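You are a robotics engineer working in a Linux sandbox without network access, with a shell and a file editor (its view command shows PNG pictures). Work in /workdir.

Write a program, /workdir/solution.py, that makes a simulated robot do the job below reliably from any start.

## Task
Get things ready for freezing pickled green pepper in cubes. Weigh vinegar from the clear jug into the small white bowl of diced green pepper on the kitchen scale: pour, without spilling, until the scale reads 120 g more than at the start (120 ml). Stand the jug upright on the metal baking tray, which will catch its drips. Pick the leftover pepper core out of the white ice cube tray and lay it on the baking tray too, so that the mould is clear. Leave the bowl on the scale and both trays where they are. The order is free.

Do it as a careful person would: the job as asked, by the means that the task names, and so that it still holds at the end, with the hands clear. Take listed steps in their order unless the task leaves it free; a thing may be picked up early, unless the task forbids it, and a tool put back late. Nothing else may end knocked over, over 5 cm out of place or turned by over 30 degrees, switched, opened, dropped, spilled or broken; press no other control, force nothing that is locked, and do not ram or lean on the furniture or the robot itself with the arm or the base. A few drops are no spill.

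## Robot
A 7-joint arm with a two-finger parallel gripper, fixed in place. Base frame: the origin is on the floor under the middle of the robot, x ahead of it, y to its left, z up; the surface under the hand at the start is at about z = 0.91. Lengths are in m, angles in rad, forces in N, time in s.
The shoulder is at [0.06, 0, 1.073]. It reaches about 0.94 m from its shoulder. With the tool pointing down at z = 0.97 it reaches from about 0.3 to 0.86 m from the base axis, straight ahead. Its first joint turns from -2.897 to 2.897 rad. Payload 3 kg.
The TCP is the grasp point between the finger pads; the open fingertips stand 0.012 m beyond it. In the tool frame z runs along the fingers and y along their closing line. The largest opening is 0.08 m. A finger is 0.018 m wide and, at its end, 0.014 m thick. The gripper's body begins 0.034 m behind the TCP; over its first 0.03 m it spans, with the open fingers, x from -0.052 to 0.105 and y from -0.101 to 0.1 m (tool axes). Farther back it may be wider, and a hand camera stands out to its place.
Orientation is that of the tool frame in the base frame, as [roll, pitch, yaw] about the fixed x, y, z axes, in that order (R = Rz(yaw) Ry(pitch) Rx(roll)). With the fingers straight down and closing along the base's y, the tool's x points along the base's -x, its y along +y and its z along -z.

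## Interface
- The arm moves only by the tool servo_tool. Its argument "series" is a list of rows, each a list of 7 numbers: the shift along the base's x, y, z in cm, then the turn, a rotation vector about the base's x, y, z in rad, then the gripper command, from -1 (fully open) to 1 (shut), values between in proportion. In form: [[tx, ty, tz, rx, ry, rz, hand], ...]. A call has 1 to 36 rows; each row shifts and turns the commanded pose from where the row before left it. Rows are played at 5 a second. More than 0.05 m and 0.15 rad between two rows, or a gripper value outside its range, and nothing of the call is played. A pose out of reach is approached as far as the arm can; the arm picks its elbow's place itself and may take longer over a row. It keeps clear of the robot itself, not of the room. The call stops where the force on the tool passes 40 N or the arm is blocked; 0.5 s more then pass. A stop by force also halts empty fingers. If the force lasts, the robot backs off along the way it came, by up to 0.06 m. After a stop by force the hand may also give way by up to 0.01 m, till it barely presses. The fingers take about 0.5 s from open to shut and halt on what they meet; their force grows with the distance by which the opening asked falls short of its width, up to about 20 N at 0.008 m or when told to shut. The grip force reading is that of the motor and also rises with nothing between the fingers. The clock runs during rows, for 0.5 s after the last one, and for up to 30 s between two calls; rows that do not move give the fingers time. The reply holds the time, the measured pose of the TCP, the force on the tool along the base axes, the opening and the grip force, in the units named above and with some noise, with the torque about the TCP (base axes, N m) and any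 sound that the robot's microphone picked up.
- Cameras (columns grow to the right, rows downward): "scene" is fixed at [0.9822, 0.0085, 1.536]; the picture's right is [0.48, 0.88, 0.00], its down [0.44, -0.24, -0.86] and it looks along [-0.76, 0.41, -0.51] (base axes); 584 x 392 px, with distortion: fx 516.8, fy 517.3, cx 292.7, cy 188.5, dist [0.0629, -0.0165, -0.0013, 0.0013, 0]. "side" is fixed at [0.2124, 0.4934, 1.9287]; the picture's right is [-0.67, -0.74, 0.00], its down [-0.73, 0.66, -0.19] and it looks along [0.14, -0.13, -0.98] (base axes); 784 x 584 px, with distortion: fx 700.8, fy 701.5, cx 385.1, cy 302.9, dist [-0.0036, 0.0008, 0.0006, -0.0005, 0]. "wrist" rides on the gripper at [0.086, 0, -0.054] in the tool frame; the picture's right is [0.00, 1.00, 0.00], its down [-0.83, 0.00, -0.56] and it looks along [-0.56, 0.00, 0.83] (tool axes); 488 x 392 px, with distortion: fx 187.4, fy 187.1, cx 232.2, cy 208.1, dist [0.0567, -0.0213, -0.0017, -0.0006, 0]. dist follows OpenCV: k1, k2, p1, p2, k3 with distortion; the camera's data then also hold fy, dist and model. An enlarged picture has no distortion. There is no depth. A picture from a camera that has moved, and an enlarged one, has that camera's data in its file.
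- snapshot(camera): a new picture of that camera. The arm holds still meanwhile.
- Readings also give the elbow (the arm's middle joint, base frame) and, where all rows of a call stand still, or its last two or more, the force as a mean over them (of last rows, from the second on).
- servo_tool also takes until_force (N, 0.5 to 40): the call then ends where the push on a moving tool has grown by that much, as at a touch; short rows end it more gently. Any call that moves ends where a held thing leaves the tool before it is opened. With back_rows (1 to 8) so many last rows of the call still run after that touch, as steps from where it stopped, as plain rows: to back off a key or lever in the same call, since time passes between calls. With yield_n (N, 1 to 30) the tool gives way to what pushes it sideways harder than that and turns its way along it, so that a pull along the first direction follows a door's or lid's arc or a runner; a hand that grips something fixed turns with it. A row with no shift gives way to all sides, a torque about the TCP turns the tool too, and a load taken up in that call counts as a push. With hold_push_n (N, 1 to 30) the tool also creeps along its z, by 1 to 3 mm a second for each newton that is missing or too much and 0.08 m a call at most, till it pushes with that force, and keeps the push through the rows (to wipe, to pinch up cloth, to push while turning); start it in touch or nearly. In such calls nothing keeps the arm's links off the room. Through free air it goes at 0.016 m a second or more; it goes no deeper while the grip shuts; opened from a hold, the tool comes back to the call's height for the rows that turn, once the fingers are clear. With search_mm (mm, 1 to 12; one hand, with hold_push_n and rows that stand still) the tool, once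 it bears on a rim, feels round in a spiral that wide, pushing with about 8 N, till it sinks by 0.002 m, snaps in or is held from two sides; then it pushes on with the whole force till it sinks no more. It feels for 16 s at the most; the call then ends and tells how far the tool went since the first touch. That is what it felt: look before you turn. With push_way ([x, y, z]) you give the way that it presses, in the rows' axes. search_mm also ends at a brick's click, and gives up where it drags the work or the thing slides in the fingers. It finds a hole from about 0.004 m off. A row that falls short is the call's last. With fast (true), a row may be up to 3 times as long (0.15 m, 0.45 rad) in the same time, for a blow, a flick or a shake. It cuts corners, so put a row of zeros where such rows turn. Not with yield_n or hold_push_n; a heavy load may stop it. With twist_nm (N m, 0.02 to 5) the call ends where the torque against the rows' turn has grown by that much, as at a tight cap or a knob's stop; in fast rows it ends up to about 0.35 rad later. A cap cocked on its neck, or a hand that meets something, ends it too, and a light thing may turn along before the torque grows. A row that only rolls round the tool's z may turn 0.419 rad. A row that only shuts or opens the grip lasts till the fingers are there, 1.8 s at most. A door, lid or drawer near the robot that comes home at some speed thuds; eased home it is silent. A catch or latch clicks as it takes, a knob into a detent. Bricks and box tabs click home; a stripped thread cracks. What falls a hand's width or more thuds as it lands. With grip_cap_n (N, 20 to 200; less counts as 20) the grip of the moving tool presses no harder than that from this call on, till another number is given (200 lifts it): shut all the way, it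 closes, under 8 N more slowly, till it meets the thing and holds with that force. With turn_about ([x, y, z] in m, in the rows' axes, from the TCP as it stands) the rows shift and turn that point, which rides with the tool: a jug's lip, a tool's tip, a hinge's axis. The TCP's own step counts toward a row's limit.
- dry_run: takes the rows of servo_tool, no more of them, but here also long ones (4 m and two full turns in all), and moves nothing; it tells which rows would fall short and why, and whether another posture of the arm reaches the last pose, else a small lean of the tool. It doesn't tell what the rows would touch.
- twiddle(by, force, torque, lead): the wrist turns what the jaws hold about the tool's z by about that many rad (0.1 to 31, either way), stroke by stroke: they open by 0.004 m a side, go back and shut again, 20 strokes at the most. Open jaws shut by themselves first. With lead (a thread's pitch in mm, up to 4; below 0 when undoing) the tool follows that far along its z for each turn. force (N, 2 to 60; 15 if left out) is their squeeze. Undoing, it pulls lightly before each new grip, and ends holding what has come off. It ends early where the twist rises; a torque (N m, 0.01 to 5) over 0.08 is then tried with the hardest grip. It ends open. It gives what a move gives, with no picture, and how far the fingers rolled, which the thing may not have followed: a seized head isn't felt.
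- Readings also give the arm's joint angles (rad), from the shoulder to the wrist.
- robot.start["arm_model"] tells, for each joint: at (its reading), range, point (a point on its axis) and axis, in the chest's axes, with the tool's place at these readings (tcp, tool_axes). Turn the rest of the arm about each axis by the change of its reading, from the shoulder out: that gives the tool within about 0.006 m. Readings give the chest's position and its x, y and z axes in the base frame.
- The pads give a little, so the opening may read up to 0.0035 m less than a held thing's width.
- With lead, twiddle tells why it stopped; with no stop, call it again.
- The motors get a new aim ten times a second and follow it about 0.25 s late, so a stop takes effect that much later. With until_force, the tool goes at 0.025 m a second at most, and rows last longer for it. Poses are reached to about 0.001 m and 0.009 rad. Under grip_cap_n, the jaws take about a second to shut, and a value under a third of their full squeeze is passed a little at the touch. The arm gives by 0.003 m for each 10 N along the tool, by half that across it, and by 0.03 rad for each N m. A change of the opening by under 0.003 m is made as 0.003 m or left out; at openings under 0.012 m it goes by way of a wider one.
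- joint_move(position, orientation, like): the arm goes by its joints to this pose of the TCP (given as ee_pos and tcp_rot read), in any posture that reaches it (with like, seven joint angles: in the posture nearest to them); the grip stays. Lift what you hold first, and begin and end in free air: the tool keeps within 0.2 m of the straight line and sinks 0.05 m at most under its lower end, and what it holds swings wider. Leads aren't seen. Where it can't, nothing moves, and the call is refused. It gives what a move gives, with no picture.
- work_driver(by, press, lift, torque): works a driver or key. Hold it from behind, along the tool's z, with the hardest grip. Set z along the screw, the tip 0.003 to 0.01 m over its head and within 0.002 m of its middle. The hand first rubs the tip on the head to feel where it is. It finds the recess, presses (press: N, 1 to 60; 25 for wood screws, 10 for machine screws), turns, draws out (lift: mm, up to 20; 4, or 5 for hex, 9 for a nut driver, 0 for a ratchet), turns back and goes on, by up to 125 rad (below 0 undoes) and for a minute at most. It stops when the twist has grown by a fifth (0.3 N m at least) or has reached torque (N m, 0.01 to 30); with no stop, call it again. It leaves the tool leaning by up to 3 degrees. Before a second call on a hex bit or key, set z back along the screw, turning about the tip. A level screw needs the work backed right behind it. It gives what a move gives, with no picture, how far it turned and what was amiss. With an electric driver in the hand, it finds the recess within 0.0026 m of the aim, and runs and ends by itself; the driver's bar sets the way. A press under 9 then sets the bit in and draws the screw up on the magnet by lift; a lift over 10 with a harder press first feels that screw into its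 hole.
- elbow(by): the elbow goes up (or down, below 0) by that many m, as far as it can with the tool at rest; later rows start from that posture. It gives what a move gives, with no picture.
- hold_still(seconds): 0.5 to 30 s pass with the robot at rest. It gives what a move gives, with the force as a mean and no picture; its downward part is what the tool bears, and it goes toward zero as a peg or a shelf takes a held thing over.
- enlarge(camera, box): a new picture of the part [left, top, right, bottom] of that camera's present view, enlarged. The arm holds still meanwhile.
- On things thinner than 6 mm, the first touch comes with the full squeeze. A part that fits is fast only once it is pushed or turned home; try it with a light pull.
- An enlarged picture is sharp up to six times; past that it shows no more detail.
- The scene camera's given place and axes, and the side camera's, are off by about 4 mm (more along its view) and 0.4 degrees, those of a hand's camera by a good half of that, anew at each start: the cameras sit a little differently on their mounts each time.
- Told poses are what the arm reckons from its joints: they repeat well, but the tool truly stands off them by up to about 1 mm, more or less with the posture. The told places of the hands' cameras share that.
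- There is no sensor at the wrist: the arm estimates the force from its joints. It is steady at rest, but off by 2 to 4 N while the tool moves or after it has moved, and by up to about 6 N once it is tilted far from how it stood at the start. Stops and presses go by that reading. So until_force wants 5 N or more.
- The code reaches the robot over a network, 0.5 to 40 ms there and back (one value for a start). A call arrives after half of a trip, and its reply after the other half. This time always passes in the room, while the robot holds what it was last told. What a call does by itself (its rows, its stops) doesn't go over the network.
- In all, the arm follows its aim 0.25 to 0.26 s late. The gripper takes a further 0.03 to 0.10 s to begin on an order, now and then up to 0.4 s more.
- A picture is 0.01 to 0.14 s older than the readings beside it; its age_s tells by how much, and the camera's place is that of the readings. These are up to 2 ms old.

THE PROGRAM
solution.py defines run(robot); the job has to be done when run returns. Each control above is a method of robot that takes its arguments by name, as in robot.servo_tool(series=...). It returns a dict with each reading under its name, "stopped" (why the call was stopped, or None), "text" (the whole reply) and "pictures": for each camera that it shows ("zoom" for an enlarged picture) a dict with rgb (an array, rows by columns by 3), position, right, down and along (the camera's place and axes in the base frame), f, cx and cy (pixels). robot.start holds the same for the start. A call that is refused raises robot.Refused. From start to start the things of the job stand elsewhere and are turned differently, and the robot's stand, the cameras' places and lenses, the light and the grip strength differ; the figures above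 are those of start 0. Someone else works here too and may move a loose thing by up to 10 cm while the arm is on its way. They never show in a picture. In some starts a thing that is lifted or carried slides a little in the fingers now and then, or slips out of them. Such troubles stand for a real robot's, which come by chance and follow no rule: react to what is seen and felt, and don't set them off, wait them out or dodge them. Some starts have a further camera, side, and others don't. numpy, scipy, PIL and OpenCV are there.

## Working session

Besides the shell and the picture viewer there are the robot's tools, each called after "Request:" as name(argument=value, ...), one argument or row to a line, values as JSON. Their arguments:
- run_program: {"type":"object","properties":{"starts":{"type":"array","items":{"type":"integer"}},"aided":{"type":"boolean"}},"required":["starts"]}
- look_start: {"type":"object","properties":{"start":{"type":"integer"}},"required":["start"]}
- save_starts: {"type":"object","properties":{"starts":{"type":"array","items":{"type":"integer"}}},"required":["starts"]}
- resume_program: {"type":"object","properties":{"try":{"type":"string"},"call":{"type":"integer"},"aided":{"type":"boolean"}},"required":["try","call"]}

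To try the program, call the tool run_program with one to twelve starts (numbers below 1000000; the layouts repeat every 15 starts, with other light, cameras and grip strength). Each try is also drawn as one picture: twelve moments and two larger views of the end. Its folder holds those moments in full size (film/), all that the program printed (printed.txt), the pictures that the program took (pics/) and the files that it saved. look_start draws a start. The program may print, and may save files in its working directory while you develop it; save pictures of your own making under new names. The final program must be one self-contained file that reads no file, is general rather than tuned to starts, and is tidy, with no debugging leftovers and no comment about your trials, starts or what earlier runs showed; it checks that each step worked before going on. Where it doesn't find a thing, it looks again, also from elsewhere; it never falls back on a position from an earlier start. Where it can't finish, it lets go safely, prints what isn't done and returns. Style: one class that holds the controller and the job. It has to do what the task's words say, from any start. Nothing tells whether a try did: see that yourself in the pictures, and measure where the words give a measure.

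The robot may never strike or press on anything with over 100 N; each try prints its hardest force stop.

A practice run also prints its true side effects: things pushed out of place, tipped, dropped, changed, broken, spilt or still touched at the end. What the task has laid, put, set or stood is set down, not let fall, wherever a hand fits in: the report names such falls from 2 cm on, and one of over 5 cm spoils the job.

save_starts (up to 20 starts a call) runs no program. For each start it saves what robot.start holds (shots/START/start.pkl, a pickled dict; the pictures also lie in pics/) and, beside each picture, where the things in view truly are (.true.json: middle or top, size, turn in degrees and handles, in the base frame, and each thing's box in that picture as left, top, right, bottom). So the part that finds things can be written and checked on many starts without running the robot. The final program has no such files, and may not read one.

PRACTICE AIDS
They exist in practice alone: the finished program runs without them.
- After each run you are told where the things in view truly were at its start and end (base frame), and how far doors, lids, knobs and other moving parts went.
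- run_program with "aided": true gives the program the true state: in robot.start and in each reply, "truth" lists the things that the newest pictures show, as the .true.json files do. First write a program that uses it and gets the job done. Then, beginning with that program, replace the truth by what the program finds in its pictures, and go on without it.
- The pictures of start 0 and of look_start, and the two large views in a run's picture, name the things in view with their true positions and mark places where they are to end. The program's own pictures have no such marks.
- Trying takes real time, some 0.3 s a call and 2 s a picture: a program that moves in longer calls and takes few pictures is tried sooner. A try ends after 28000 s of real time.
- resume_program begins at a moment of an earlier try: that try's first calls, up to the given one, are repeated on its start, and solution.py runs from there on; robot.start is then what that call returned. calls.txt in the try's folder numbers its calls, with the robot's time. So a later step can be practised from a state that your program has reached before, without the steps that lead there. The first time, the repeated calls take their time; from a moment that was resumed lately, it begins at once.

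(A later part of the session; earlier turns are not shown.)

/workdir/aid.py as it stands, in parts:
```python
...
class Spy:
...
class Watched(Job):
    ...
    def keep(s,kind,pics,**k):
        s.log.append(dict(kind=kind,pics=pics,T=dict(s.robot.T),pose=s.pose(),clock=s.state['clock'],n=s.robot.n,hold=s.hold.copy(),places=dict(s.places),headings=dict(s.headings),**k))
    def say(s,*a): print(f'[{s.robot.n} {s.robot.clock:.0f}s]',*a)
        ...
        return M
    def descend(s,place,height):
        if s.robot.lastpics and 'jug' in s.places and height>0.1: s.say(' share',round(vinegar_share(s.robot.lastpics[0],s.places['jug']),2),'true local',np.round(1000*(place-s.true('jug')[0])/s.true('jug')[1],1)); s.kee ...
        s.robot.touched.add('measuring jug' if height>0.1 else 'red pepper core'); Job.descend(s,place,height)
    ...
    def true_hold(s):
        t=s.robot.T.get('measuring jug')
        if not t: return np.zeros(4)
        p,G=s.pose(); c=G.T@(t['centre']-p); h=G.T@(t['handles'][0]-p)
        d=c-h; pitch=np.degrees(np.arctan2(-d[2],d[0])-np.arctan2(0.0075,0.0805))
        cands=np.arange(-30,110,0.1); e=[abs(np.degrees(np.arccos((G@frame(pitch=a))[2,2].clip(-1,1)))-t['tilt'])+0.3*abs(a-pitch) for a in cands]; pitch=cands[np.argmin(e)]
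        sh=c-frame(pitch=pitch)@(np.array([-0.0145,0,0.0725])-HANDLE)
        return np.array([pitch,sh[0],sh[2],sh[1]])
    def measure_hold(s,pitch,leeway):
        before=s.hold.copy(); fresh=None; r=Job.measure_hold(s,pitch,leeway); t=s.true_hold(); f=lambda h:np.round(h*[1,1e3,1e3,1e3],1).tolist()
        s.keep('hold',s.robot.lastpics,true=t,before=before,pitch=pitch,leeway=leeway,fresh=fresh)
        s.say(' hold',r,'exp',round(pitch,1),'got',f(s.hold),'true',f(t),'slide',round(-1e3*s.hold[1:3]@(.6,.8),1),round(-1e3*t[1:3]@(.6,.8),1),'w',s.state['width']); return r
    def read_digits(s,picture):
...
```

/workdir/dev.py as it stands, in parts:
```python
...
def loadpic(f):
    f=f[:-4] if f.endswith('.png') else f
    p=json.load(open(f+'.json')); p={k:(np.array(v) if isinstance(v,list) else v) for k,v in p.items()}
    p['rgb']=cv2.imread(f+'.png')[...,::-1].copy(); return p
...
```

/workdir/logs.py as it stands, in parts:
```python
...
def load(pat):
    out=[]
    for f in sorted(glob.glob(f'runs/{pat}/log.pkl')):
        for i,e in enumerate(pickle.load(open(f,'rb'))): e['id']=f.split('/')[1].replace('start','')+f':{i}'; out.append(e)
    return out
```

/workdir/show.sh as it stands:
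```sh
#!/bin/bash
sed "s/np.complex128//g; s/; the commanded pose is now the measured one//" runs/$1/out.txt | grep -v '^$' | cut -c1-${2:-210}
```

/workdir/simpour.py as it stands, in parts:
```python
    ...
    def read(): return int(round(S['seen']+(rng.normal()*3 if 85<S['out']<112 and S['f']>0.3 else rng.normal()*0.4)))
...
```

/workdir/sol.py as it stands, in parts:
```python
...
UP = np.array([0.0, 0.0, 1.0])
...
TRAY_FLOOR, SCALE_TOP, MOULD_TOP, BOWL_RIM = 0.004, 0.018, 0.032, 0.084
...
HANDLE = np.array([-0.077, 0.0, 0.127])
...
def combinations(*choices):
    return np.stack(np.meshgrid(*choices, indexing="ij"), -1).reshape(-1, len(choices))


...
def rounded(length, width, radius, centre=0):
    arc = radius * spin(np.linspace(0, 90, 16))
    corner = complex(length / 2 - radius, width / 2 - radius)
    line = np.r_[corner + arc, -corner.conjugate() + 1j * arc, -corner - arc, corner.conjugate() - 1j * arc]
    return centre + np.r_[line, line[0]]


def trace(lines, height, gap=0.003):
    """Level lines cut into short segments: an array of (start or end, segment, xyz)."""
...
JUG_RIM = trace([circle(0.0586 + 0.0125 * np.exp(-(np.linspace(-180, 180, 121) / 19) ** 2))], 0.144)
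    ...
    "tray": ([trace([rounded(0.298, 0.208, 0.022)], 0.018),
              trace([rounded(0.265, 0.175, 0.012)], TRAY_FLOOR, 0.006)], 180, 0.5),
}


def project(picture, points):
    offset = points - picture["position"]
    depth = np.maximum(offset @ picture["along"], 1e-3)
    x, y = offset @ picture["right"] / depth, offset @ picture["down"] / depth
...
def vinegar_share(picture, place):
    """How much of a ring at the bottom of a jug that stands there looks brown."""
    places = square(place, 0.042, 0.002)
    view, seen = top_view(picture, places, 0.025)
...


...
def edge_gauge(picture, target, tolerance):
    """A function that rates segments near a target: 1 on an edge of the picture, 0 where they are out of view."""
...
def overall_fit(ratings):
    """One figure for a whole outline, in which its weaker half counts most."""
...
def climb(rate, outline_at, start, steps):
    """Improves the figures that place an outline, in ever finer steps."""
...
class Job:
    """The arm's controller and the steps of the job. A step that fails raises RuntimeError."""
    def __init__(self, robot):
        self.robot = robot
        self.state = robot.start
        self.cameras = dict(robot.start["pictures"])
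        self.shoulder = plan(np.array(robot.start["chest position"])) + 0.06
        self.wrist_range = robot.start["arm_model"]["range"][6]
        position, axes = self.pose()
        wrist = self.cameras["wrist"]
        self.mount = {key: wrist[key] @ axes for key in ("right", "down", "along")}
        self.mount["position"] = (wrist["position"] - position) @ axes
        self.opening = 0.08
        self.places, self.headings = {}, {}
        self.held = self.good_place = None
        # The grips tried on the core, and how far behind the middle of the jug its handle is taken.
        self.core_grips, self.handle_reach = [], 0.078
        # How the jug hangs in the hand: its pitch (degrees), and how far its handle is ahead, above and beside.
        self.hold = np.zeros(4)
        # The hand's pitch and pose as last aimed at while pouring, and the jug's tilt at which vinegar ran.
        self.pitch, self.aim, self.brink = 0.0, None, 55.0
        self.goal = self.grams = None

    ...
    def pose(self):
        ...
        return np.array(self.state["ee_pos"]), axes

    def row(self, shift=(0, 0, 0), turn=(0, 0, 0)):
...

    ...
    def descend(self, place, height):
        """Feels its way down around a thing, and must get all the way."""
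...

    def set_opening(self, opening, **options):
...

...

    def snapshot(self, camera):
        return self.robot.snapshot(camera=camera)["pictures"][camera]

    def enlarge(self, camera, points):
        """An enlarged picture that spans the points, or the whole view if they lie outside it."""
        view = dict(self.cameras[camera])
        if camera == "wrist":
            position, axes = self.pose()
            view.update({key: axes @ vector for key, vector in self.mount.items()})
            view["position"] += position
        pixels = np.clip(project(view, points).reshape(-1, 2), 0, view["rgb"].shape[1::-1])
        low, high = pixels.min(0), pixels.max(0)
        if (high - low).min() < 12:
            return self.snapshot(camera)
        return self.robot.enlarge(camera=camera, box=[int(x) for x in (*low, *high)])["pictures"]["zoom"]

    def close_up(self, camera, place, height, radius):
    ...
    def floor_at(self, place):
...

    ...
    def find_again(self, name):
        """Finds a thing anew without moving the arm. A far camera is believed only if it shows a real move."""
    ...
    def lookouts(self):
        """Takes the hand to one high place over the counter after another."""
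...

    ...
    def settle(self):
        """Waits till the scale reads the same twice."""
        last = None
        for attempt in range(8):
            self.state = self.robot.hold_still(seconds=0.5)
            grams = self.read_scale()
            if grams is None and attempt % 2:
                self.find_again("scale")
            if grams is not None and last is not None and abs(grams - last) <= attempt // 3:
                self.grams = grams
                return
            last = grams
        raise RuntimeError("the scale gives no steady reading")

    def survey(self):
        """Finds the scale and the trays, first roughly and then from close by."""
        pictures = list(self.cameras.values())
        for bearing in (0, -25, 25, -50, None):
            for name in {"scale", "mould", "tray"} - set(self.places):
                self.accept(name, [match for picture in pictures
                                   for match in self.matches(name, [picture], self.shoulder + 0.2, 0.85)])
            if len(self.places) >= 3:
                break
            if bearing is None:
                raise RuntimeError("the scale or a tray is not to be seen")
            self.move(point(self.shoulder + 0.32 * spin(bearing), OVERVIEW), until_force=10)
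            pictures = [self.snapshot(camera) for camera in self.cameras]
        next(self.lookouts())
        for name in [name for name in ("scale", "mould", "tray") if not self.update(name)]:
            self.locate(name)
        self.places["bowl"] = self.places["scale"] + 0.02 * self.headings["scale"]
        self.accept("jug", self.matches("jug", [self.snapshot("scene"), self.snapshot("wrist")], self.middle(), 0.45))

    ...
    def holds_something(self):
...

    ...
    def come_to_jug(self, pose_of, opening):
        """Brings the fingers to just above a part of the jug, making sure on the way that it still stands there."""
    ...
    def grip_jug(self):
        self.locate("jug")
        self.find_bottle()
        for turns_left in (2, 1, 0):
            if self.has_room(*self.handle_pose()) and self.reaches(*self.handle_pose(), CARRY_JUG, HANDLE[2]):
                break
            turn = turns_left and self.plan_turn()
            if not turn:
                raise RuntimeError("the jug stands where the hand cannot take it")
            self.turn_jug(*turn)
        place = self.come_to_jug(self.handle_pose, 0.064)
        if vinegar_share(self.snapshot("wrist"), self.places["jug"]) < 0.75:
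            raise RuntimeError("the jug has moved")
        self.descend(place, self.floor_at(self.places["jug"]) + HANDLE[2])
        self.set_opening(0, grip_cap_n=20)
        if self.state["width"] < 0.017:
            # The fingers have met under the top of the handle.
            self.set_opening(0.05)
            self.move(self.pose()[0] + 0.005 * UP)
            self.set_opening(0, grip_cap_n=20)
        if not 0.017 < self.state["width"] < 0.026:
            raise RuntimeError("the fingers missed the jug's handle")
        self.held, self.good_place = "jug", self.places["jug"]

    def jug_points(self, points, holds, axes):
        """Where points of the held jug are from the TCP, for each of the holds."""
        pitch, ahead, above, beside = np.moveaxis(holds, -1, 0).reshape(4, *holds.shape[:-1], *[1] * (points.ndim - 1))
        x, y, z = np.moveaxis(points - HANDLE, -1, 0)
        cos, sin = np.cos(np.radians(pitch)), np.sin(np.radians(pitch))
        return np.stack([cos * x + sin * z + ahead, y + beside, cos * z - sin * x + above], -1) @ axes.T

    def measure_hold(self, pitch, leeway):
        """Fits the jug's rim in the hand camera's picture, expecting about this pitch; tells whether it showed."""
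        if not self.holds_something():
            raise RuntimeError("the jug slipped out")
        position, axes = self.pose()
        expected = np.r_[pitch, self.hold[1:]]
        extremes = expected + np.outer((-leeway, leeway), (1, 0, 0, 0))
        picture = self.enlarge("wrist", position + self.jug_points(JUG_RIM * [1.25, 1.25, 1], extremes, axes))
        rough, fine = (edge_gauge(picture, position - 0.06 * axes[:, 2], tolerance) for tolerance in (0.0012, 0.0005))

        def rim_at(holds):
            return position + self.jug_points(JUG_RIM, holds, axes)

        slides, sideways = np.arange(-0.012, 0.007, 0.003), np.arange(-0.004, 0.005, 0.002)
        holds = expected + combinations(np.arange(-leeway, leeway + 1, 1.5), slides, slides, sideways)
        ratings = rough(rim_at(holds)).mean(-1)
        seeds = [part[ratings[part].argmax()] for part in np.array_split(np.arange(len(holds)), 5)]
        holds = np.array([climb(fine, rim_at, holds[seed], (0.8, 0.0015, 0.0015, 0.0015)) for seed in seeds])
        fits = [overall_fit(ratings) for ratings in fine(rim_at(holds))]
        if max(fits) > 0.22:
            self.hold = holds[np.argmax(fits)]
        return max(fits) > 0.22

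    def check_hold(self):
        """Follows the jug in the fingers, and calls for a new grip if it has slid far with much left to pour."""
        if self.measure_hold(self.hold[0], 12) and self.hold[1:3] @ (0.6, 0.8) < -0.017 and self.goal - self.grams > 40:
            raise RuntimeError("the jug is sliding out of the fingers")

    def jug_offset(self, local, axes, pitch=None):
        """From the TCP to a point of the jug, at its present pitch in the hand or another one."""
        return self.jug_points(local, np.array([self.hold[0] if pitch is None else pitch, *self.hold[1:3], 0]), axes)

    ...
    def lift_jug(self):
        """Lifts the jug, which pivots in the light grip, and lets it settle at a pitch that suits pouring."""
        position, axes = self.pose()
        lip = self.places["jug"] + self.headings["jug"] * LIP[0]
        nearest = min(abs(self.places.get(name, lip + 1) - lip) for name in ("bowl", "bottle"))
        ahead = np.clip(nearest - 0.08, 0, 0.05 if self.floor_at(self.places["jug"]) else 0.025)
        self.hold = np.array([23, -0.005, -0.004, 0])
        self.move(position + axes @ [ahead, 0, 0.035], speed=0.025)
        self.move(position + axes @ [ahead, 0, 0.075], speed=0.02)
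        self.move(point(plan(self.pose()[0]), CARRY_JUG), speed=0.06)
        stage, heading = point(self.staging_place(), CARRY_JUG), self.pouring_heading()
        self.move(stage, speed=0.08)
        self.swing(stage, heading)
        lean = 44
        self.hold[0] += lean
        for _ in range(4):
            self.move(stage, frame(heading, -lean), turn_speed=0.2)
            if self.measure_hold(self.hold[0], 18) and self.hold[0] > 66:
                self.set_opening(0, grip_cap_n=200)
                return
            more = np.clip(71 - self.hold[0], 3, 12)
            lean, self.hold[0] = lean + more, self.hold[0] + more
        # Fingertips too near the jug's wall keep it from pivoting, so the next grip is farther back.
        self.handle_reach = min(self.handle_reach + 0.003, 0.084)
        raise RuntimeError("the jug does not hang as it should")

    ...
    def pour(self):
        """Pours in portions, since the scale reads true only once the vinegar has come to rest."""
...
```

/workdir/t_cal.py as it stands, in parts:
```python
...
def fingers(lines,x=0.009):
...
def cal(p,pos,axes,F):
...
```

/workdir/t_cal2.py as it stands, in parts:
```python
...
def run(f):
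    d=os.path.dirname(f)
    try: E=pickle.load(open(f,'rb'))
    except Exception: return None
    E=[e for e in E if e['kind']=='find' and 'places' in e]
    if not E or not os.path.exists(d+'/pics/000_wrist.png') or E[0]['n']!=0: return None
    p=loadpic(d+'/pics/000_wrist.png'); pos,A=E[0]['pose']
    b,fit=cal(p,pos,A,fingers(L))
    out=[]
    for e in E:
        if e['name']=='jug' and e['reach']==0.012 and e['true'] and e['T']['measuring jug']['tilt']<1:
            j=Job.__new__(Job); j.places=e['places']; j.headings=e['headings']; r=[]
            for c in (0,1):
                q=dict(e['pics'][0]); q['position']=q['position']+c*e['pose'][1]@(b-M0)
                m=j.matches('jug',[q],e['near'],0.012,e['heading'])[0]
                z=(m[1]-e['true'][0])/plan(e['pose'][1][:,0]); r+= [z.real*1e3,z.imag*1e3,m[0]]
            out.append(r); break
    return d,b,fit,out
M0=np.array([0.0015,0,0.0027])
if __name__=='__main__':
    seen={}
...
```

```bash
cd /workdir; ./show.sh 051_start108 200 | sed -n 25,70p
```

```text
[28 35s]  core ((2+1j), 0) ([0.366, 0.383, 0.931], -140.0, 1) True
[29 35s]  match tray 0.12 [(0.67, 1, 0), (0.67, 1, -1), (0.27, 44, 1)]
[32 39s]  match scale 0.12 [(0.62, 0, 0), (0.62, 0, 0), (0.32, 40, -179)]
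[32 39s] settle p [0.3359, 0.5704, 1.1894] w 0.0799 g 0.1 F [-1.1, -0.2, 0.9]
0.0:69 0.0:69 
[36 42s] grip_jug p [0.336, 0.5704, 1.1893] w 0.0799 g 0.0 F [-1.0, -0.2, 1.0]
[39 43s]  match jug 0.45 [(0.32, 269, 149), (0.3, 277, 146), (0.25, 230, -133)]
[42 46s]  match jug 0.45 [(0.42, 0, -1), (0.41, 0, 0), (0.28, 241, -148)]
[44 48s]  match jug 0.12 [(0.6, 3, -1), (0.6, 3, -1), (0.27, 169, 119)]
[47 48s]  bottle (0.067-0.35j)
[49 48s] turn_jug p [0.5844, 0.4305, 1.1909] w 0.0799 g 0.0 F [-0.8, 0.3, 2.0]
[51 53s]  match jug 0.012 [(0.67, 4, 0)]
[53 55s]  share 0.57 true local (-14.6-54.6j)
  !! 58 62.4 stopped in row 4: the force on the tool changed by as much as was asked; the com [] [0.5562, 0.3777, 1.048] [0.0, -1.4, -0.6] [0.869, 0.248, -0.239, 1.813, 0.068, 1.08, 1.176]
[63 68s]  match jug 0.12 [(0.61, 3, -1), (0.61, 3, -1), (0.21, 176, 108)]
[66 72s]  match jug 0.012 [(0.7, 2, 0)]
[69 74s]  share 1.0 true local (-80.1-1.1j)
[71 79s] lift_jug p [0.5079, 0.4449, 1.0368] w 0.0218 g 18.5 F [-1.2, -0.6, 4.8]
[78 96s]  hold True exp 67.0 got [69.8, -8.8, -6.3, -0.8] true [70.9, -6.4, -6.4, 0.1] slide 10.3 9.0 w 0.0218
[79 97s] come_to_bowl p [0.5097, 0.3966, 1.1426] w 0.0218 g 32.5 F [-0.3, -1.4, -2.9]
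[80 97s]  match bowl 0.12 [(0.82, 5, 0), (0.22, 38, 0), (0.19, 21, 0)]
[81 97s]  hold True exp 69.8 got [74.7, -3.9, -2.5, 1.1] true [73.2, -5.5, -6.8, -0.2] slide 4.3 8.7 w 0.0218
[83 99s]  hold True exp 74.7 got [73.2, -7.3, -4.8, -0.4] true [73.3, -4.9, -6.4, -0.7] slide 8.2 8.0 w 0.0218
[86 104s]  hold True exp 73.2 got [74.6, -4.3, -3.6, 1.6] true [73.3, -6.3, -6.1, -0.2] slide 5.5 8.7 w 0.0218
[87 104s]  match bowl 0.12 [(0.62, 3, 0), (0.16, 79, 0), (0.12, 46, 0)]
[88 105s] pour_portion p [0.4896, 0.5485, 1.1597] w 0.0218 g 32.9 F [1.3, 0.2, -2.4]
52.0:69 54.0:69 56.0:69 58.0:69 60.0:69 62.0:69 64.0:77 64.7:95 [105 111s]  hold True exp 74.6 got [72.4, -8.4, -8.1, 1.3] true [73.2, -5.5, -6.6, -0.5] slide 11.5 8.6 w 0.0218
62.4:111 62.2:119 62.1:122 62.4:125 62.9:127 63.6:130 64.3:135 64.9:142 [122 118s]  hold True exp 72.4 got [72.6, -7.6, -7.8, 0.9] true [73.2, -6.2, -6.6, -0.4] slide 10.8 9.0 w 0.0218
65.5:149 66.0:160 
[127 120s] settle p [0.4688, 0.5655, 1.1698] w 0.0218 g 32.9 F [0.8, 1.2, -3.4]
61.0:174 61.0:175 61.0:175 [134 124s]  hold True exp 72.6 got [73.6, -5.4, -5.1, 0.5] true [72.9, -6.0, -6.3, -0.3] slide 7.3 8.7 w 0.0218
[135 125s] pour_portion p [0.4624, 0.5712, 1.1676] w 0.0218 g 32.8 F [0.4, 0.0, -1.9]
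66.3:179 66.4:182 66.3:183 66.2:184 66.2:184 66.3:185 66.3:185 66.4:186 66.5:186 66.7:187 66.7:188 
[158 134s] settle p [0.4694, 0.5653, 1.167] w 0.0218 g 33.2 F [0.8, -0.4, -1.7]
61.7:189 61.7:189 
[162 136s] stand_jug p [0.4698, 0.5651, 1.1668] w 0.0218 g 33.3 F [0.7, 0.1, -2.0]
[166 142s]  match tray 0.12 [(0.72, 4, -1), (0.72, 4, 0), (0.3, 28, -1)]
[167 142s]  core ((7+6j), 9) ([0.366, 0.383, 0.931], -140.0, 1) True
[170 147s]  hold True exp 73.6 got [71.4, -9.9, -9.3, 0.9] true [72.7, -5.4, -6.5, -0.3] slide 13.3 8.4 w 0.0218
[175 158s] jug_is_on_tray p [0.3578, 0.1845, 1.1895] w 0.0599 g 0.0 F [0.3, -0.8, 0.0]
[178 162s]  match jug 0.12 [(0.44, 1, 0), (0.42, 3, 2), (0.18, 135, 70)]
[179 162s]  match tray 0.12 [(0.75, 0, 0), (0.75, 0, 0), (0.24, 58, 0)]
The scale reads 120 g more than at the start.
cpu 17.446048292 clock 161.6 calls 179 qmin [0.42, -0.68, -0.3, 1.18, -0.06, 0.71, -2.05] qmax [1.2, 0.42, 0.24, 2.65, 0.78, 1.74, 1.79]
```

```bash
cd /workdir; cat > exp_peek.py <<'E'

def run(robot):
    j=Watched(Spy(robot)); j.opening=0
    def show(tag):
        j.robot.enlarge(camera='wrist',box=[50,20,440,390]); T=j.robot.T; t=T.get('measuring jug')
        print(tag,j.state['ee_pos'], j.state['width'], j.state['gripper_force'], j.state['force'],t and (t['centre'],t['yaw'],t['tilt']),(j.true_hold()*[1,1e3,1e3,1e3]).round(1),j.state['stopped'])
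    show('start')
    for k in range(3):
        j.state=j.robot.servo_tool(series=[j.row(UP*0.01)]); show('up')
E
cat sol.py aid.py exp_peek.py > solution.py
```

```text
(no output)
```

Request:
resume_program(
  try="050_start108",
  call=84,
  aided=true,
)

```text
start 108: the program ran to its end; ended at 98 s after 10 calls; force stops 0; side effects: jug tipped; spilled 235 ml or g; something was spilt; picture: runs/052_start108/film.png
truly, at the start (base frame, m): measuring jug middle [0.575, 0.439, 0.982], turned 137.0 degrees; small white bowl middle [0.421, 0.654, 0.961], turned 135.0 degrees; tray top [0.315, 0.318, 0.914], turned 53.0 degrees; red pepper core middle [0.147, 0.491, 0.958], turned -140.0 degrees; baking tray middle [0.315, 0.318, 0.919], turned 53.0 degrees; kitchen scale tare button middle [0.385, 0.54, 0.929], slid to -0.0 (shut 0.0, open 0.002); ice cube tray middle [0.166, 0.484, 0.926], turned -135.0 degrees
truly, at the end (base frame, m): measuring jug middle [0.535, 0.398, 0.971], turned -165.0 degrees; small white bowl middle [0.421, 0.654, 0.961], turned 135.0 degrees; tray top [0.312, 0.316, 0.914], turned 52.0 degrees; red pepper core middle [0.36, 0.379, 0.931], turned -141.0 degrees; dish soap flip lid middle [0.732, 0.456, 1.129], turned to -0.0 degrees (shut 0.0, open 150.0); dish soap middle [0.732, 0.456, 1.016], turned -45.0 degrees; kitchen scale tare button middle [0.385, 0.54, 0.929], slid to -0.0 (shut 0.0, open 0.002); green pepper chunk middle [0.392, 0.641, 0.935], turned -149.0 degrees; green pepper chunk middle [0.448, 0.669, 0.935], turned 23.0 degrees; kitchen scale middle [0.407, 0.64, 0.919], turned -45.0 degrees; baking tray middle [0.312, 0.316, 0.919], turned 52.0 degrees; green pepper chunk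 middle [0.395, 0.67, 0.935], turned 152.0 degrees; ice cube tray middle [0.166, 0.484, 0.926], turned -135.0 degrees
truly, parts that move: kitchen scale tare button slides from 0 (shut) to 2 (open) mm: -0 at the start, -0 to -0 on the way, -0 at the end; dish soap flip lid turns from 0 (shut) to 150 (open) degrees: -0 at the start, -0 to -0 on the way, -0 at the end; freezer door turns from 0 (shut) to 112 (open) degrees: 0 at the start, 0 to 0 on the way, 0 at the end
start [0.5139, 0.4403, 1.1117] 0.0218 18.2 [0.4, -0.3, -4.6] ([0.538, 0.432, 1.028], 162.0, 32) [31.7  1.4 -4.4 -0.5] None
  MOVED measuring jug 2 [0.538, 0.432, 1.028] [0.538, 0.432, 1.038]
up [0.5139, 0.4404, 1.1217] 0.0218 19.1 [0.8, -0.9, -4.1] ([0.538, 0.432, 1.038], 162.0, 32) [31.7  1.4 -4.4 -0.6] None
  MOVED measuring jug 4 [0.538, 0.432, 1.038] [0.456, 0.466, 0.992]
  !! 4 96.8 stopped in row 1: the held thing left the tool; the commanded pose is now the me [] [0.514, 0.4406, 1.132] [0.0, -1.6, 1.8] [0.621, 0.236, 0.168, 1.606, -0.04, 1.307, -2.032]
  MOVED measuring jug 5 [0.456, 0.466, 0.992] [0.461, 0.464, 1.0]
up [0.514, 0.4406, 1.132] 0.0056 0.1 [0.0, -1.6, 1.8] ([0.461, 0.464, 1.0], 173.0, 17) [ -17.1 -133.1  -98.4    6.4] stopped in row 1: the held thing left the tool; the commanded pose is now the measured one
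  MOVED measuring jug 6 [0.461, 0.464, 1.0] [0.529, 0.395, 0.971]
  MOVED measuring jug 7 [0.529, 0.395, 0.971] [0.533, 0.397, 0.971]
up [0.5139, 0.4404, 1.1422] 0.0 9.9 [-0.1, 0.2, 0.4] ([0.533, 0.397, 0.971], -165.0, 86) [  85.9   81.8 -105.   -34.8] None
```

```bash
cd /workdir
cat > t_hold2.py <<'E'
from t_cal2 import *
M0=np.array([0.0008,0,0.0018])
def fits(e,b):
    j=Job.__new__(Job); position,axes=e['pose']; picture=dict(e['pics'][0]); picture['position']=picture['position']+axes@b
    rough,fine=(edge_gauge(picture,position-0.06*axes[:,2],t) for t in (0.0012,0.0005))
    rim_at=lambda h: position+j.jug_points(JUG_RIM,h,axes)
    slides=np.arange(-0.018,0.01,0.003)
    holds=combinations(np.arange(0,100,1.5),slides,slides,[0])
    r=rough(rim_at(holds)).mean(-1)
    seeds=[p[r[p].argmax()] for p in np.array_split(np.arange(len(holds)),16)]
    H=np.array([climb(fine,rim_at,holds[s],(0.8,0.0015,0.0015,0.001)) for s in seeds])
    return H,np.array([overall_fit(x) for x in fine(rim_at(H))])
def run(f):
    d=os.path.dirname(f)
    try: E=pickle.load(open(f,'rb'))
    except Exception: return []
    if not E or 'places' not in E[0] or not os.path.exists(d+'/pics/000_wrist.png') or E[0]['n']!=0: return []
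    p=loadpic(d+'/pics/000_wrist.png'); pos,A=E[0]['pose']
    b=cal(p,pos,A,fingers(L))[0]-M0
    out=[]
    for e in [e for e in E if e['kind']=='hold'][:12]:
        H,F=fits(e,b); near=abs(H[:,0]-e['true'][0])<7
        k=np.argmax(F*near); w=np.argmax(F*(abs(H[:,0]-e['true'][0])>12)); S=[1,1e3,1e3,1e3]
        out.append((d[5:],e['n'],(e['true']*S).round(1),round(F[k]*near[k],2),((H[k]-e['true'])*S).round(1),round(F[w],2),(H[w]*S).round(1),e['pics'][0]['rgb'].shape[:2]))
    return out
if __name__=='__main__':
    with Pool(2) as P: R=sum(P.map(run,sorted(glob.glob('runs/0[3-5]*/log.pkl'))),[])
    pickle.dump(R,open('v/hold.pkl','wb'))
    T=np.array([r[3] for r in R]); Fa=np.array([r[5] for r in R]); print(len(R),np.percentile(T,[0,2,5,10,25,50]),np.percentile(Fa,[50,90,95,99,100]))
    D=np.array([r[4] for r in R if r[3]>0.3]); print(D.mean(0),D.std(0))
    for r in R:
        if r[3]<0.34 or r[5]>0.24: print(*r)
E
time python3 t_hold2.py
```

```text
186 [0.     0.     0.     0.31   0.3625 0.45  ] [0.225  0.3    0.3375 0.3815 0.41  ]
[0.72142857 2.98154762 1.36904762 0.35892857] [0.83067262 1.88166719 1.68639346 1.04490432]
031_start10 90 [68.8 -6.6 -5.2 -0.6] 0.43 [1.  0.9 2.2 0.8] 0.27 [ 42.7 -19.1 -22.1  -0.8] (392, 488)
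031_start10 186 [67.9 -7.3 -4.8 -0.1] 0.61 [-0.3 -1.7  2.2  0.6] 0.34 [ 99.8 -13.9 -10.5  -0.8] (392, 488)
031_start12 73 [71.1 -6.3 -4.5 -0. ] 0.53 [ 1.7  4.4  2.2 -0.7] 0.3 [ 46.9 -14.6 -22.1  -0.5] (392, 488)
031_start20 77 [67.2 -7.4 -2.9 -0.2] 0.46 [ 0.4  1.7 -1.6  0.5] 0.28 [ 39.4 -15.8 -24.    1.2] (392, 488)
034_start21 73 [69.8 -4.4 -7.9  0.3] 0.47 [ 1.9  5.5  1.9 -0. ] 0.36 [ 47.2  -6.4 -20.2   0.8] (392, 488)
034_start21 92 [69.2 -5.8 -7.1 -0.5] 0.46 [ 1.6  5.8 -0.4  0.5] 0.28 [ 32.   -8.3 -29.3   0.5] (392, 488)
034_start21 109 [69.8 -4.7 -7.4 -0.7] 0.49 [1.2 5.4 1.  0.2] 0.29 [ 34.6  -9.  -28.5  -0.2] (392, 488)
034_start21 119 [69.6 -4.2 -7.  -0.2] 0.53 [ 0.9  4.2 -0.5  0.2] 0.3 [ 33.8 -10.1 -30.4  -0.2] (392, 488)
034_start22 64 [69.8 -9.8 -3.3 -0.1] 0.33 [1.3 2.3 3.3 1.6] 0.3 [ 37.5 -18.4 -23.6   1.8] (392, 488)
034_start22 83 [69.7 -9.6 -3.  -0.1] 0.33 [1.8 4.  1.9 1.4] 0.19 [ 34.2 -17.2 -23.3  -1. ] (392, 488)
034_start22 138 [69.6 -9.9 -3.1  0.3] 0.63 [0.1 0.6 2.  1.5] 0.29 [100.4 -28.5 -18.4   1.2] (392, 488)
034_start23 61 [77.2 -6.3  1.3 -0.3] 0.36 [ 1.   2.9 -0.2  1.8] 0.25 [ 61.6 -14.3 -10.5   0.8] (392, 488)
034_start23 66 [77.1 -6.9  0.5 -0.3] 0.4 [0.6 3.1 2.1 1.3] 0.29 [ 55.8 -16.9 -12.    3. ] (392, 488)
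034_start23 85 [77.5 -5.7  0.5 -0.3] 0.42 [1.  3.8 1.7 0.8] 0.28 [ 46.9 -23.6 -24.    2.5] (392, 488)
034_start23 102 [77.5 -6.3  0.4 -0.4] 0.48 [0.9 4.4 1.5 0.9] 0.26 [ 49.3 -20.6 -22.5   3.3] (392, 488)
034_start23 114 [76.7 -7.   0.6 -0.5] 0.54 [1.7 5.5 1.2 1.2] 0.35 [ 50.4 -22.1 -21.4   2.3] (392, 488)
034_start23 152 [77.1 -5.6 -0.  -0.2] 0.72 [1.  3.4 1.5 0.7] 0.29 [ 59.7 -21.8 -19.1   1.8] (392, 488)
034_start24 64 [60.7 -5.5 -4.3 -0. ] 0.48 [0.2 3.3 2.  0.5] 0.29 [73.   6.   5.2  0.5] (392, 488)
034_start24 71 [80.  -9.  -4.5 -0.6] 0.43 [0.8 5.7 1.9 1.1] 0.33 [ 60.7 -13.5 -16.1   0.8] (392, 488)
034_start24 121 [80.4 -7.7 -5.  -0.5] 0.49 [0.2 4.7 0.5 0.5] 0.29 [ 52.7 -20.6 -24.4   1. ] (392, 488)
034_start24 140 [80.3 -8.6 -4.5 -0.2] 0.39 [0.1 4.8 1.9 0.5] 0.25 [ 38.2  -4.1 -15.8   0.2] (392, 488)
034_start25 86 [73.9 -7.9 -5.3 -0.6] 0.49 [1.5 5.3 2.7 2.6] 0.3 [ 47.5 -18.8 -23.3   2.5] (392, 488)
034_start25 134 [73.6 -7.2 -5.3 -1.1] 0.57 [1.1 3.4 1.5 3.1] 0.26 [91.8 -8.3 -7.9  1.8] (392, 488)
034_start26 65 [68.  -6.3 -4.  -0.4] 0.47 [0.6 4.1 2.1 0.1] 0.36 [ 36.2 -18.4 -29.6  -0.2] (392, 488)
034_start26 84 [68.5 -5.6 -4.4  0.3] 0.4 [ 0.6  5.2  1.1 -0.6] 0.27 [ 33.9 -11.6 -26.6  -0.2] (392, 488)
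034_start26 117 [67.8 -6.7 -4.6 -0.3] 0.45 [0.9 5.9 0.1 0.1] 0.26 [ 35.4 -13.5 -28.1  -1.2] (392, 488)
034_start26 141 [68.3 -5.2 -4.1 -0. ] 0.32 [-0.8  1.1 -1.1 -2. ] 0.17 [ 29.2  -2.6 -19.9   0.5] (392, 488)
034_start27 89 [73.1 -5.8 -6.7  0.3] 0.47 [1.3 3.2 2.2 0.5] 0.26 [ 53.9 -10.5 -19.5   1.5] (392, 488)
034_start27 108 [73.6 -4.8 -7.   0.1] 0.33 [-0.   1.8  2.1  0.9] 0.18 [ 41.6 -11.3 -23.3  -1. ] (392, 488)
034_start28 113 [69.  -6.8 -0.6  0.1] 0.5 [1.3 4.6 0.6 0.4] 0.25 [87.4 -3.8  0.7 -1.8] (392, 488)
034_start28 151 [69.1 -6.9 -0.5 -0.4] 0.58 [-0.1  2.1  1.3  0.7] 0.27 [100.4 -20.6 -15.8  -3.5] (392, 488)
041_start29 181 [75.  -7.6 -6.8  0.2] 0.47 [1.9 4.2 0.1 0.1] 0.33 [ 42.7  -9.4 -19.9   2. ] (392, 488)
041_start29 202 [75.  -7.6 -7.6  0.1] 0.48 [ 2.3  5.3  2.4 -0.1] 0.32 [ 43.3  -6.4 -18.4   0.2] (392, 488)
041_start29 220 [75.3 -7.3 -6.8 -0.3] 0.46 [1.5 4.3 0.1 0.3] 0.25 [ 96.4 -18.  -22.5   1.2] (392, 488)
041_start29 281 [75.1 -7.9 -6.8  0.4] 0.56 [ 1.4  4.1  0.1 -0.7] 0.26 [ 59.8 -14.2 -20.2   0.5] (392, 488)
041_start30 136 [48.6 -5.1  4.3  0.1] 0.33 [ 0.8  2.8  2.4 -1.1] 0.19 [ 31.4 -18.8 -14.2  -1. ] (392, 488)
041_start30 138 [49.3 -4.2  4.1 -0.7] 0.29 [ 0.8  2.7  2.7 -0.6] 0.26 [ 30.  -19.1 -16.1  -1.2] (392, 488)
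041_start30 140 [48.9 -4.8  3.7 -0.2] 0.34 [-0.1  1.8  1.9 -1.3] 0.28 [ 24.  -16.5 -19.9  -1.5] (392, 488)
041_start30 142 [49.1 -4.6  3.4 -0.6] 0.36 [ 0.5  2.7  3.4 -0.9] 0.27 [ 32.1 -12.  -12.   -1. ] (392, 488)
041_start30 148 [50.2 -2.9  3.9 -0.2] 0.16 [  6.7 -12.8  -5.4   0.7] 0.17 [63.2 -8.2  6.4 -1.8] (392, 488)
041_start30 195 [66.1 -6.8 -2.7 -0.3] 0.3 [ 2.1  5.3  2.7 -0.7] 0.28 [ 38.1 -13.5 -21.4  -0.5] (392, 488)
041_start30 214 [66.  -7.  -2.1 -0.8] 0.31 [ 1.1  4.7  0.6 -0.9] 0.17 [ 34.  -15.  -25.5  -1.2] (392, 488)
041_start30 231 [65.6 -8.  -2.1 -0.2] 0.33 [ 0.4  3.8  1.3 -0.8] 0.16 [81.2  3.4  6.  -0.8] (392, 488)
041_start30 275 [66.  -6.6 -2.6 -0.4] 0.45 [ 0.2  2.5  3.  -0.9] 0.27 [ 93.6 -17.2  -8.6  -0.8] (392, 488)
041_start31 141 [64.8 -0.1 -8.9 -0.2] 0.67 [ 1.5  3.1  4.8 -1.1] 0.3 [ 51.1 -17.2 -19.9  -1.2] (392, 488)
041_start31 146 [65.1 -0.9 -9.4 -0.4] 0.55 [ 1.2  2.4  4.9 -0.6] 0.35 [ 41.   -6.8 -24.   -1.2] (392, 488)
041_start31 165 [64.9 -1.1 -9.2 -0.9] 0.34 [ 1.1  2.6  3.6 -0.4] 0.27 [ 37.2  -4.9 -25.1  -1.5] (392, 488)
041_start31 182 [65.4 -0.7 -9.  -0.9] 0.4 [-0.6 -0.4 -0.  -2.1] 0.29 [ 32.   -7.1 -29.6  -1.2] (392, 488)
041_start31 194 [64.9 -0.8 -9.1 -0.4] 0.5 [ 0.5  1.5  3.5 -0.9] 0.26 [ 37.4  -5.3 -24.8  -1.2] (392, 488)
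041_start31 214 [64.7 -1.  -9.  -0.9] 0.64 [ 0.2 -0.1  0.4 -2.1] 0.27 [ 95.9 -10.1 -21.   -0.2] (392, 488)
041_start32 137 [69.9 -7.5 -5.7 -1. ] 0.61 [0.9 5.6 2.4 1.5] 0.3 [100.2 -18.  -21.    1. ] (392, 488)
041_start32 165 [69.6 -7.3 -5.7 -0.7] 0.35 [2.  6.2 3.  1.4] 0.25 [ 44.7  -9.4 -19.1   1.8] (392, 488)
041_start32 183 [70.2 -6.4 -6.9 -1.2] 0.31 [0.1 3.1 1.6 1.2] 0.15 [ 43.1 -13.5 -24.    2.3] (392, 488)
041_start33 204 [66.7 -5.5 -5.  -0.4] 0.33 [-1.2 -1.7 -2.1  0.4] 0.21 [80.4  4.1  3.4  1. ] (392, 488)
041_start33 211 [66.9 -5.  -4.8 -0.5] 0.3 [2.3 5.  2.2 1.5] 0.23 [ 47.1  -4.9 -13.9   1.5] (392, 488)
041_start33 230 [67.2 -4.5 -4.6 -0.4] 0.31 [0.3 1.8 1.6 1.4] 0.16 [ 41.1  -7.5 -19.5   1.2] (392, 488)
041_start33 302 [67.3 -4.  -5.   0.2] 0.52 [-0.5  0.3  1.2  0.8] 0.29 [ 97.6 -14.6 -14.2   2. ] (392, 488)
041_start34 184 [ 76.8 -10.   -3.8  -0.2] 0.52 [ 2.2  5.5  2.3 -0.3] 0.39 [ 56.5 -16.1 -15.4  -0.5] (392, 488)
041_start34 205 [77.2 -9.3 -4.2 -0.3] 0.47 [ 1.8  4.8  2.7 -0.5] 0.41 [ 54.5 -17.6 -17.2  -0.2] (392, 488)
041_start34 223 [76.8 -9.6 -4.9 -0.5] 0.44 [ 1.6  4.   1.2 -0. ] 0.31 [ 44.9 -15.8 -21.8  -0.8] (392, 488)
041_start34 240 [77.3 -8.9 -5.3  0.5] 0.47 [ 1.1  4.   2.  -1. ] 0.32 [ 42.1 -16.9 -24.4  -0.8] (392, 488)
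041_start34 254 [77.  -8.6 -5.   0.1] 0.56 [ 1.2  3.4  1.6 -0.3] 0.32 [ 43.5 -19.9 -24.4  -1.2] (392, 488)
049_start30 64 [66.7 -7.9  0.8 -0.3] 0.51 [ 0.3  2.7  1.5 -0.7] 0.25 [96.4 -6.4 -0.8 -1. ] (392, 488)
049_start30 67 [67.  -7.6 -0.1  0.3] 0.38 [ 0.6  3.1  2.8 -1. ] 0.29 [ 40.7 -15.  -18.8  -0.8] (392, 488)
049_start30 86 [67.3 -7.5 -0.7 -0.5] 0.29 [-1.1  0.8 -2.7 -0.5] 0.17 [ 31.4 -14.2 -23.6  -0.8] (392, 488)
049_start30 103 [66.8 -7.2  0.4 -0.3] 0.31 [-1.   0.1 -4.1 -0.7] 0.15 [ 37.1 -15.8 -21.8  -1. ] (392, 488)
049_start42 64 [67.2 -4.6 -6.4 -0.2] 0.58 [1.9 4.6 1.9 1. ] 0.25 [ 45.1  -7.5 -19.5   1. ] (392, 488)
049_start42 67 [67.4 -3.9 -6.6 -0.5] 0.46 [0.6 2.  2.1 1.5] 0.28 [ 93.2 -14.2 -21.    0.8] (392, 488)
049_start42 152 [66.9 -3.7 -7.   0. ] 0.65 [1.6 3.  1.  0.7] 0.38 [101.2 -20.6 -27.8   5.2] (392, 488)
049_start43 67 [71.5 -6.9 -6.3 -0. ] 0.47 [1.8 5.8 1.5 0.8] 0.29 [ 51.3  -7.1 -16.1   1. ] (392, 488)
049_start43 115 [71.3 -6.8 -5.2  0.6] 0.47 [-0.8  1.2 -4.9  0.2] 0.26 [ 43.5 -13.5 -25.5   1. ] (392, 488)
049_start43 141 [71.4 -6.9 -5.7 -0.1] 0.58 [-0.4  2.4  0.8  0.8] 0.3 [ 50.2 -18.  -26.3   0. ] (392, 488)
049_start44 78 [67.3 -6.6 -3.7 -0.5] 0.33 [ 1.4  2.9  2.9 -0.7] 0.25 [ 97.2 -24.  -21.   -0.5] (392, 488)
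049_start44 81 [68.  -6.7 -3.9 -0.6] 0.34 [-0.7  0.3  2.1 -0.2] 0.27 [80.2  1.9  4.9 -0.8] (392, 488)
049_start44 86 [67.7 -7.2 -3.9 -0.6] 0.46 [ 1.8  4.6  2.4 -0.9] 0.31 [ 33.6  -9.  -20.6  -1.2] (392, 488)
049_start44 136 [68.1 -6.5 -3.5 -0.3] 0.46 [ 0.2  2.   2.  -0.7] 0.25 [ 84.5 -11.3  -6.8  -0.8] (392, 488)
049_start44 169 [68.1 -5.7 -4.6  0.1] 0.58 [-0.7 -0.6  0.1 -2.4] 0.27 [ 99.4 -20.2 -18.   -3.3] (392, 488)
049_start45 69 [71.3 -5.5 -6.1 -0.2] 0.48 [ 0.7  2.5  3.8 -0.8] 0.33 [ 97.9 -17.6 -16.5   2. ] (392, 488)
049_start45 159 [71.  -5.1 -6.1 -0.5] 0.49 [-0.   1.   3.1 -0.3] 0.36 [101.2 -18.  -19.9   4.5] (392, 488)
049_start46 70 [73.4 -5.7 -6.9 -0. ] 0.36 [2.  4.2 0.9 1. ] 0.29 [ 55.1 -11.6 -20.6   2.3] (392, 488)
049_start46 89 [73.8 -4.8 -7.4 -0. ] 0.36 [0.4 1.4 2.6 1. ] 0.26 [ 47.6  -9.4 -20.6   1. ] (392, 488)
049_start46 106 [73.4 -4.9 -6.4  0.1] 0.39 [0.8 1.6 1.2 1.1] 0.26 [ 41.6 -15.  -27.    0.5] (392, 488)
049_start46 120 [74.  -4.4 -7.6 -0.3] 0.44 [-0.   0.7  2.4  0.8] 0.28 [ 41.6 -14.2 -26.3   1. ] (392, 488)
049_start46 159 [73.6 -4.5 -7.3 -0.5] 0.59 [0.7 1.1 1.3 0.7] 0.26 [87.6  5.6  1.9  1.8] (392, 488)
051_start107 61 [27.9 -7.7  1.  -0. ] 0.26 [5.8 1.3 3.5 1.8] 0.24 [72.3 -4.1 -1.9 -0.5] (392, 488)
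051_start107 64 [28.1 -7.6  0.1  0.3] 0.0 [-25.7 -13.8 -25.6   1.9] 0.23 [71.2 -6.4 -2.3  0.2] (392, 488)
051_start107 66 [27.6 -8.7  0.8 -0.3] 0.0 [-22.6 -20.2 -25.9   1.8] 0.3 [70.9 -4.9 -4.9  1. ] (392, 488)
051_start107 73 [28.1 -8.2  0.6  0.1] 0.0 [-23.6  -1.2 -19.   -0.8] 0.34 [ 74.2  -0.  -19.5   4. ] (392, 488)
051_start107 124 [  8.8 -10.3  -0.1  -0.2] 0.0 [-4.   1.  -2.9  2.2] 0.24 [ 34.6  -1.9 -23.6   2.3] (392, 488)
051_start107 126 [  9.  -10.8  -0.4  -0.6] 0.0 [-6.  -4.2 -6.8  0.4] 0.18 [63.4  9.7 -1.9  1.8] (392, 488)
051_start107 128 [  8.7 -10.7  -0.2   0. ] 0.0 [ -6.3  17.5 -11.   -0. ] 0.16 [60.4  4.1 -6.8 -0.5] (392, 488)
051_start107 130 [  8.4 -11.6  -0.7  -0.5] 0.0 [ -7.9  17.6 -11.3   1.5] 0.16 [ 47.6   6.  -21.8   0. ] (392, 488)
051_start107 137 [  8.8 -10.3  -0.9  -0.5] 0.0 [ -6.5  -8.8 -10.    2. ] 0.09 [ 67.2  10.1 -16.9  -0.8] (392, 488)
051_start107 179 [  5.9 -11.1  -0.5  -0.7] 0.0 [-5.9 -0.5 -5.5  0.7] 0.21 [59.1  9.4 -7.5  2. ] (392, 488)
051_start107 181 [  5.9 -11.2  -0.5  -0.5] 0.0 [ -5.6  18.3 -11.2   0.7] 0.17 [ 60.4   8.6 -11.3   0. ] (392, 488)
051_start107 183 [  6.  -11.   -0.8  -0.2] 0.0 [-2.4 19.6 -7.1  0.7] 0.18 [ 37.8   7.5 -22.1   4. ] (392, 488)
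051_start108 86 [73.3 -6.3 -6.1 -0.2] 0.41 [1.3 3.7 0.9 0.7] 0.28 [ 55.2  -6.4 -13.1   0.8] (392, 488)
051_start108 170 [72.7 -5.4 -6.5 -0.3] 0.3 [-1.2 -2.9 -4.3  0.3] 0.21 [ 31.8  -5.3 -19.5   0. ] (392, 488)
real	0m56.055s
user	1m20.527s
sys	0m8.203s
```

```bash
cd /workdir; python3 - <<'E'
s=open('sol.py').read()
def rep(a,b,n=1):
    global s
    assert s.count(a)==n,(s.count(a),a)
    s=s.replace(a,b)
rep('''              trace([rounded(0.265, 0.175, 0.012)], TRAY_FLOOR, 0.006)], 180, 0.5),
}
''','''              trace([rounded(0.265, 0.175, 0.012)], TRAY_FLOOR, 0.006)], 180, 0.5),
}
# The edges of an open finger as the hand camera sees them (y + iz in mm), and of both fingers in the hand's axes.
FINGER = [np.array(line) for line in ([41 - 11.2j, 55 - 11.2j, 55 + 3.2j], [56.8 + 4.2j, 67 + 20.2j, 67 + 28.2j],
                                      [49.7 - 10.8j, 49.7 + 3.2j], [40 + 12.7j, 48.8 + 4.2j, 58 + 19.2j])]
FINGERS = np.roll(trace([side / 1000 for line in FINGER for side in (line, -line.conj())], 0.0082, 0.001), 1, -1)
''')
rep('''        self.mount["position"] = (wrist["position"] - position) @ axes
''','''        self.mount["position"] = (wrist["position"] - position) @ axes
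        # How far the hand camera sits off its told place, and how well the fingers fitted that.
        self.mount_error, self.mount_fit = np.zeros(3), 0.35
''')
rep('''    def snapshot(self, camera):
        return self.robot.snapshot(camera=camera)["pictures"][camera]
''','''    def corrected(self, camera, picture):
        return dict(picture, position=picture["position"] + (camera == "wrist") * self.pose()[1] @ self.mount_error)

    def snapshot(self, camera):
        return self.corrected(camera, self.robot.snapshot(camera=camera)["pictures"][camera])
''')
rep('''        return self.robot.enlarge(camera=camera, box=[int(x) for x in (*low, *high)])["pictures"]["zoom"]
''','''        reply = self.robot.enlarge(camera=camera, box=[int(x) for x in (*low, *high)])
        return self.corrected(camera, reply["pictures"]["zoom"])

    def calibrate(self):
        """Finds the hand camera's true place from how it shows the wide open fingers. The best fit so far counts."""
        position, axes = self.pose()

        def fingers_at(shifts):
            return position + (FINGERS - shifts[:, None, None]) @ axes.T

        shifts = combinations(*[np.linspace(-0.0105, 0.0105, 15)] * 3) - self.mount_error
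        picture = self.enlarge("wrist", fingers_at(shifts[::14]))
        rough, fine = (edge_gauge(picture, position, tolerance) for tolerance in (0.001, 0.0003))
        shift = climb(rough, fingers_at, shifts[rough(fingers_at(shifts)).mean(-1).argmax()], [0.001] * 3)
        shift = climb(fine, fingers_at, shift, [0.0005] * 3)
        fit = overall_fit(fine(fingers_at(shift[None]))[0])
        if fit > self.mount_fit:
            self.mount_error, self.mount_fit = self.mount_error + shift, fit
''')
rep('''        pictures = list(self.cameras.values())
        for bearing''','''        self.calibrate()
        pictures = list(self.cameras.values())
        for bearing''')
rep('''        next(self.lookouts())
''','''        next(self.lookouts())
        self.calibrate()
''')
rep('''        self.find_again("scale")
        self.settle()
        self.goal =''','''        self.calibrate()
        self.find_again("scale")
        self.settle()
        self.goal =''')
a=s.index('        place = self.come_to_jug(self.handle_pose, 0.064)'); b=s.index('    def jug_points(')
s=s[:a]+'''        # Fingers that meet under the top of the handle try again a little higher.
        for height in (HANDLE[2], HANDLE[2] + 0.004):
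            place = self.come_to_jug(self.handle_pose, 0.064)
            if vinegar_share(self.snapshot("wrist"), self.places["jug"]) < 0.75:
                raise RuntimeError("the jug has moved")
            self.descend(place, self.floor_at(self.places["jug"]) + height)
            self.set_opening(0, grip_cap_n=20)
            if 0.017 < self.state["width"] < 0.026:
                self.held, self.good_place = "jug", self.places["jug"]
                return
            self.set_opening(0.064)
        raise RuntimeError("the fingers missed the jug's handle")

'''+s[b:]
a=s.index('    def measure_hold('); b=s.index('    def jug_offset(')
s=s[:a]+'''    def measure_hold(self, leeway):
        """Fits the jug's rim in the hand camera's picture, within so many degrees; tells whether it showed."""
        if not self.holds_something():
            raise RuntimeError("the jug slipped out")
        position, axes = self.pose()

        def rim_at(holds):
            return position + self.jug_points(JUG_RIM, holds, axes)

        pitches = np.arange(max(self.hold[0] - leeway, 0), min(self.hold[0] + leeway, 100) + 1, 1.5)
        slides = np.arange(-0.009, 0.007, 0.003)
        holds = combinations(pitches, self.hold[1] + slides, self.hold[2] + slides, (-0.002, 0, 0.002))
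        picture = self.enlarge("wrist", rim_at(combinations(pitches, *self.hold[1:3, None], (-0.015, 0.015))))
        rough, fine = (edge_gauge(picture, position - 0.06 * axes[:, 2], tolerance) for tolerance in (0.0012, 0.0005))
        seeds = [part[rough(rim_at(part)).mean(-1).argmax()] for part in np.array_split(holds, len(pitches) // 3)]
        holds = np.array([climb(fine, rim_at, seed, (0.8, 0.0015, 0.0015, 0.001)) for seed in seeds])
        fits = [overall_fit(ratings) for ratings in fine(rim_at(holds))]
        fits -= 6 * np.linalg.norm(holds[:, 1:] - self.hold[1:], axis=1)
        if fits.max() > 0.22:
            self.hold = holds[fits.argmax()]
        return fits.max() > 0.22

    def check_hold(self):
        """Follows the jug in the fingers, and calls for a new grip if it has slid far with much left to pour."""
        if self.measure_hold(12) and self.hold[1:3] @ (0.6, 0.8) < -0.017 and self.goal - self.grams > 40:
            raise RuntimeError("the jug is sliding out of the fingers")

'''+s[b:]
rep('''            if self.measure_hold(self.hold[0], 18) and self.hold[0] > 66:
                self.set_opening(0, grip_cap_n=200)
                return
            more = np.clip(71 - self.hold[0], 3, 12)
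            lean, self.hold[0] = lean + more, self.hold[0] + more
''','''            if not self.measure_hold(100) or self.hold[0] < lean + 11:
                break
            if self.hold[0] > 66:
                self.set_opening(0, grip_cap_n=200)
                return
            lean += np.clip(71 - self.hold[0], 3, 12)
''')
rep('''        self.measure_hold(self.hold[0], 12)
        pitches''','''        if not self.measure_hold(12):
            self.measure_hold(100)
        pitches''')
rep('np.array([23, -0.005, -0.004, 0])','np.array([23, -0.004, -0.003, 0])')
open('sol.py','w').write(s)
s=open('aid.py').read()
rep('''    def measure_hold(s,pitch,leeway):
        before=s.hold.copy(); fresh=None; r=Job.measure_hold(s,pitch,leeway)''','''    def calibrate(s):
        import builtins; g=globals(); o=g['overall_fit']; F=[]
        g['overall_fit']=lambda r:(F.append(o(r)),F[-1])[1]
        try: Job.calibrate(s)
        finally: g['overall_fit']=o
        s.keep('cal',s.robot.lastpics); s.say(' cal',round(F[0],2),np.round(s.mount_error*1e3,1))
    def measure_hold(s,leeway):
        g=globals(); o=g['overall_fit']; F=[]; pitch=s.hold[0]
        g['overall_fit']=lambda r:(F.append(o(r)),F[-1])[1]
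        before=s.hold.copy(); fresh=None
        try: r=Job.measure_hold(s,leeway)
        finally: g['overall_fit']=o
        s.robot.lastpics=[s.corrected('wrist',p) for p in s.robot.lastpics]''')
rep("lastpics]; t=s.true_hold()","lastpics]; t=s.true_hold()")
rep("s.say(' hold',r,'exp'","s.say(' hold',r,np.round(sorted(F)[::-1][:3],2),'exp'")
rep("def descend(s,place,height):\n        if s.robot.lastpics and 'jug' in s.places and height>0.1: s.say(' share',round(vinegar_share(s.robot.lastpics[0],","def descend(s,place,height):\n        if s.robot.lastpics and 'jug' in s.places and height>0.1: s.say(' share',round(vinegar_share(s.corrected('wrist',s.robot.lastpics[0]),")
open('aid.py','w').write(s)
E
cat sol.py aid.py > solution.py; python3 -c "import solution"
```

```text
(no output)
```

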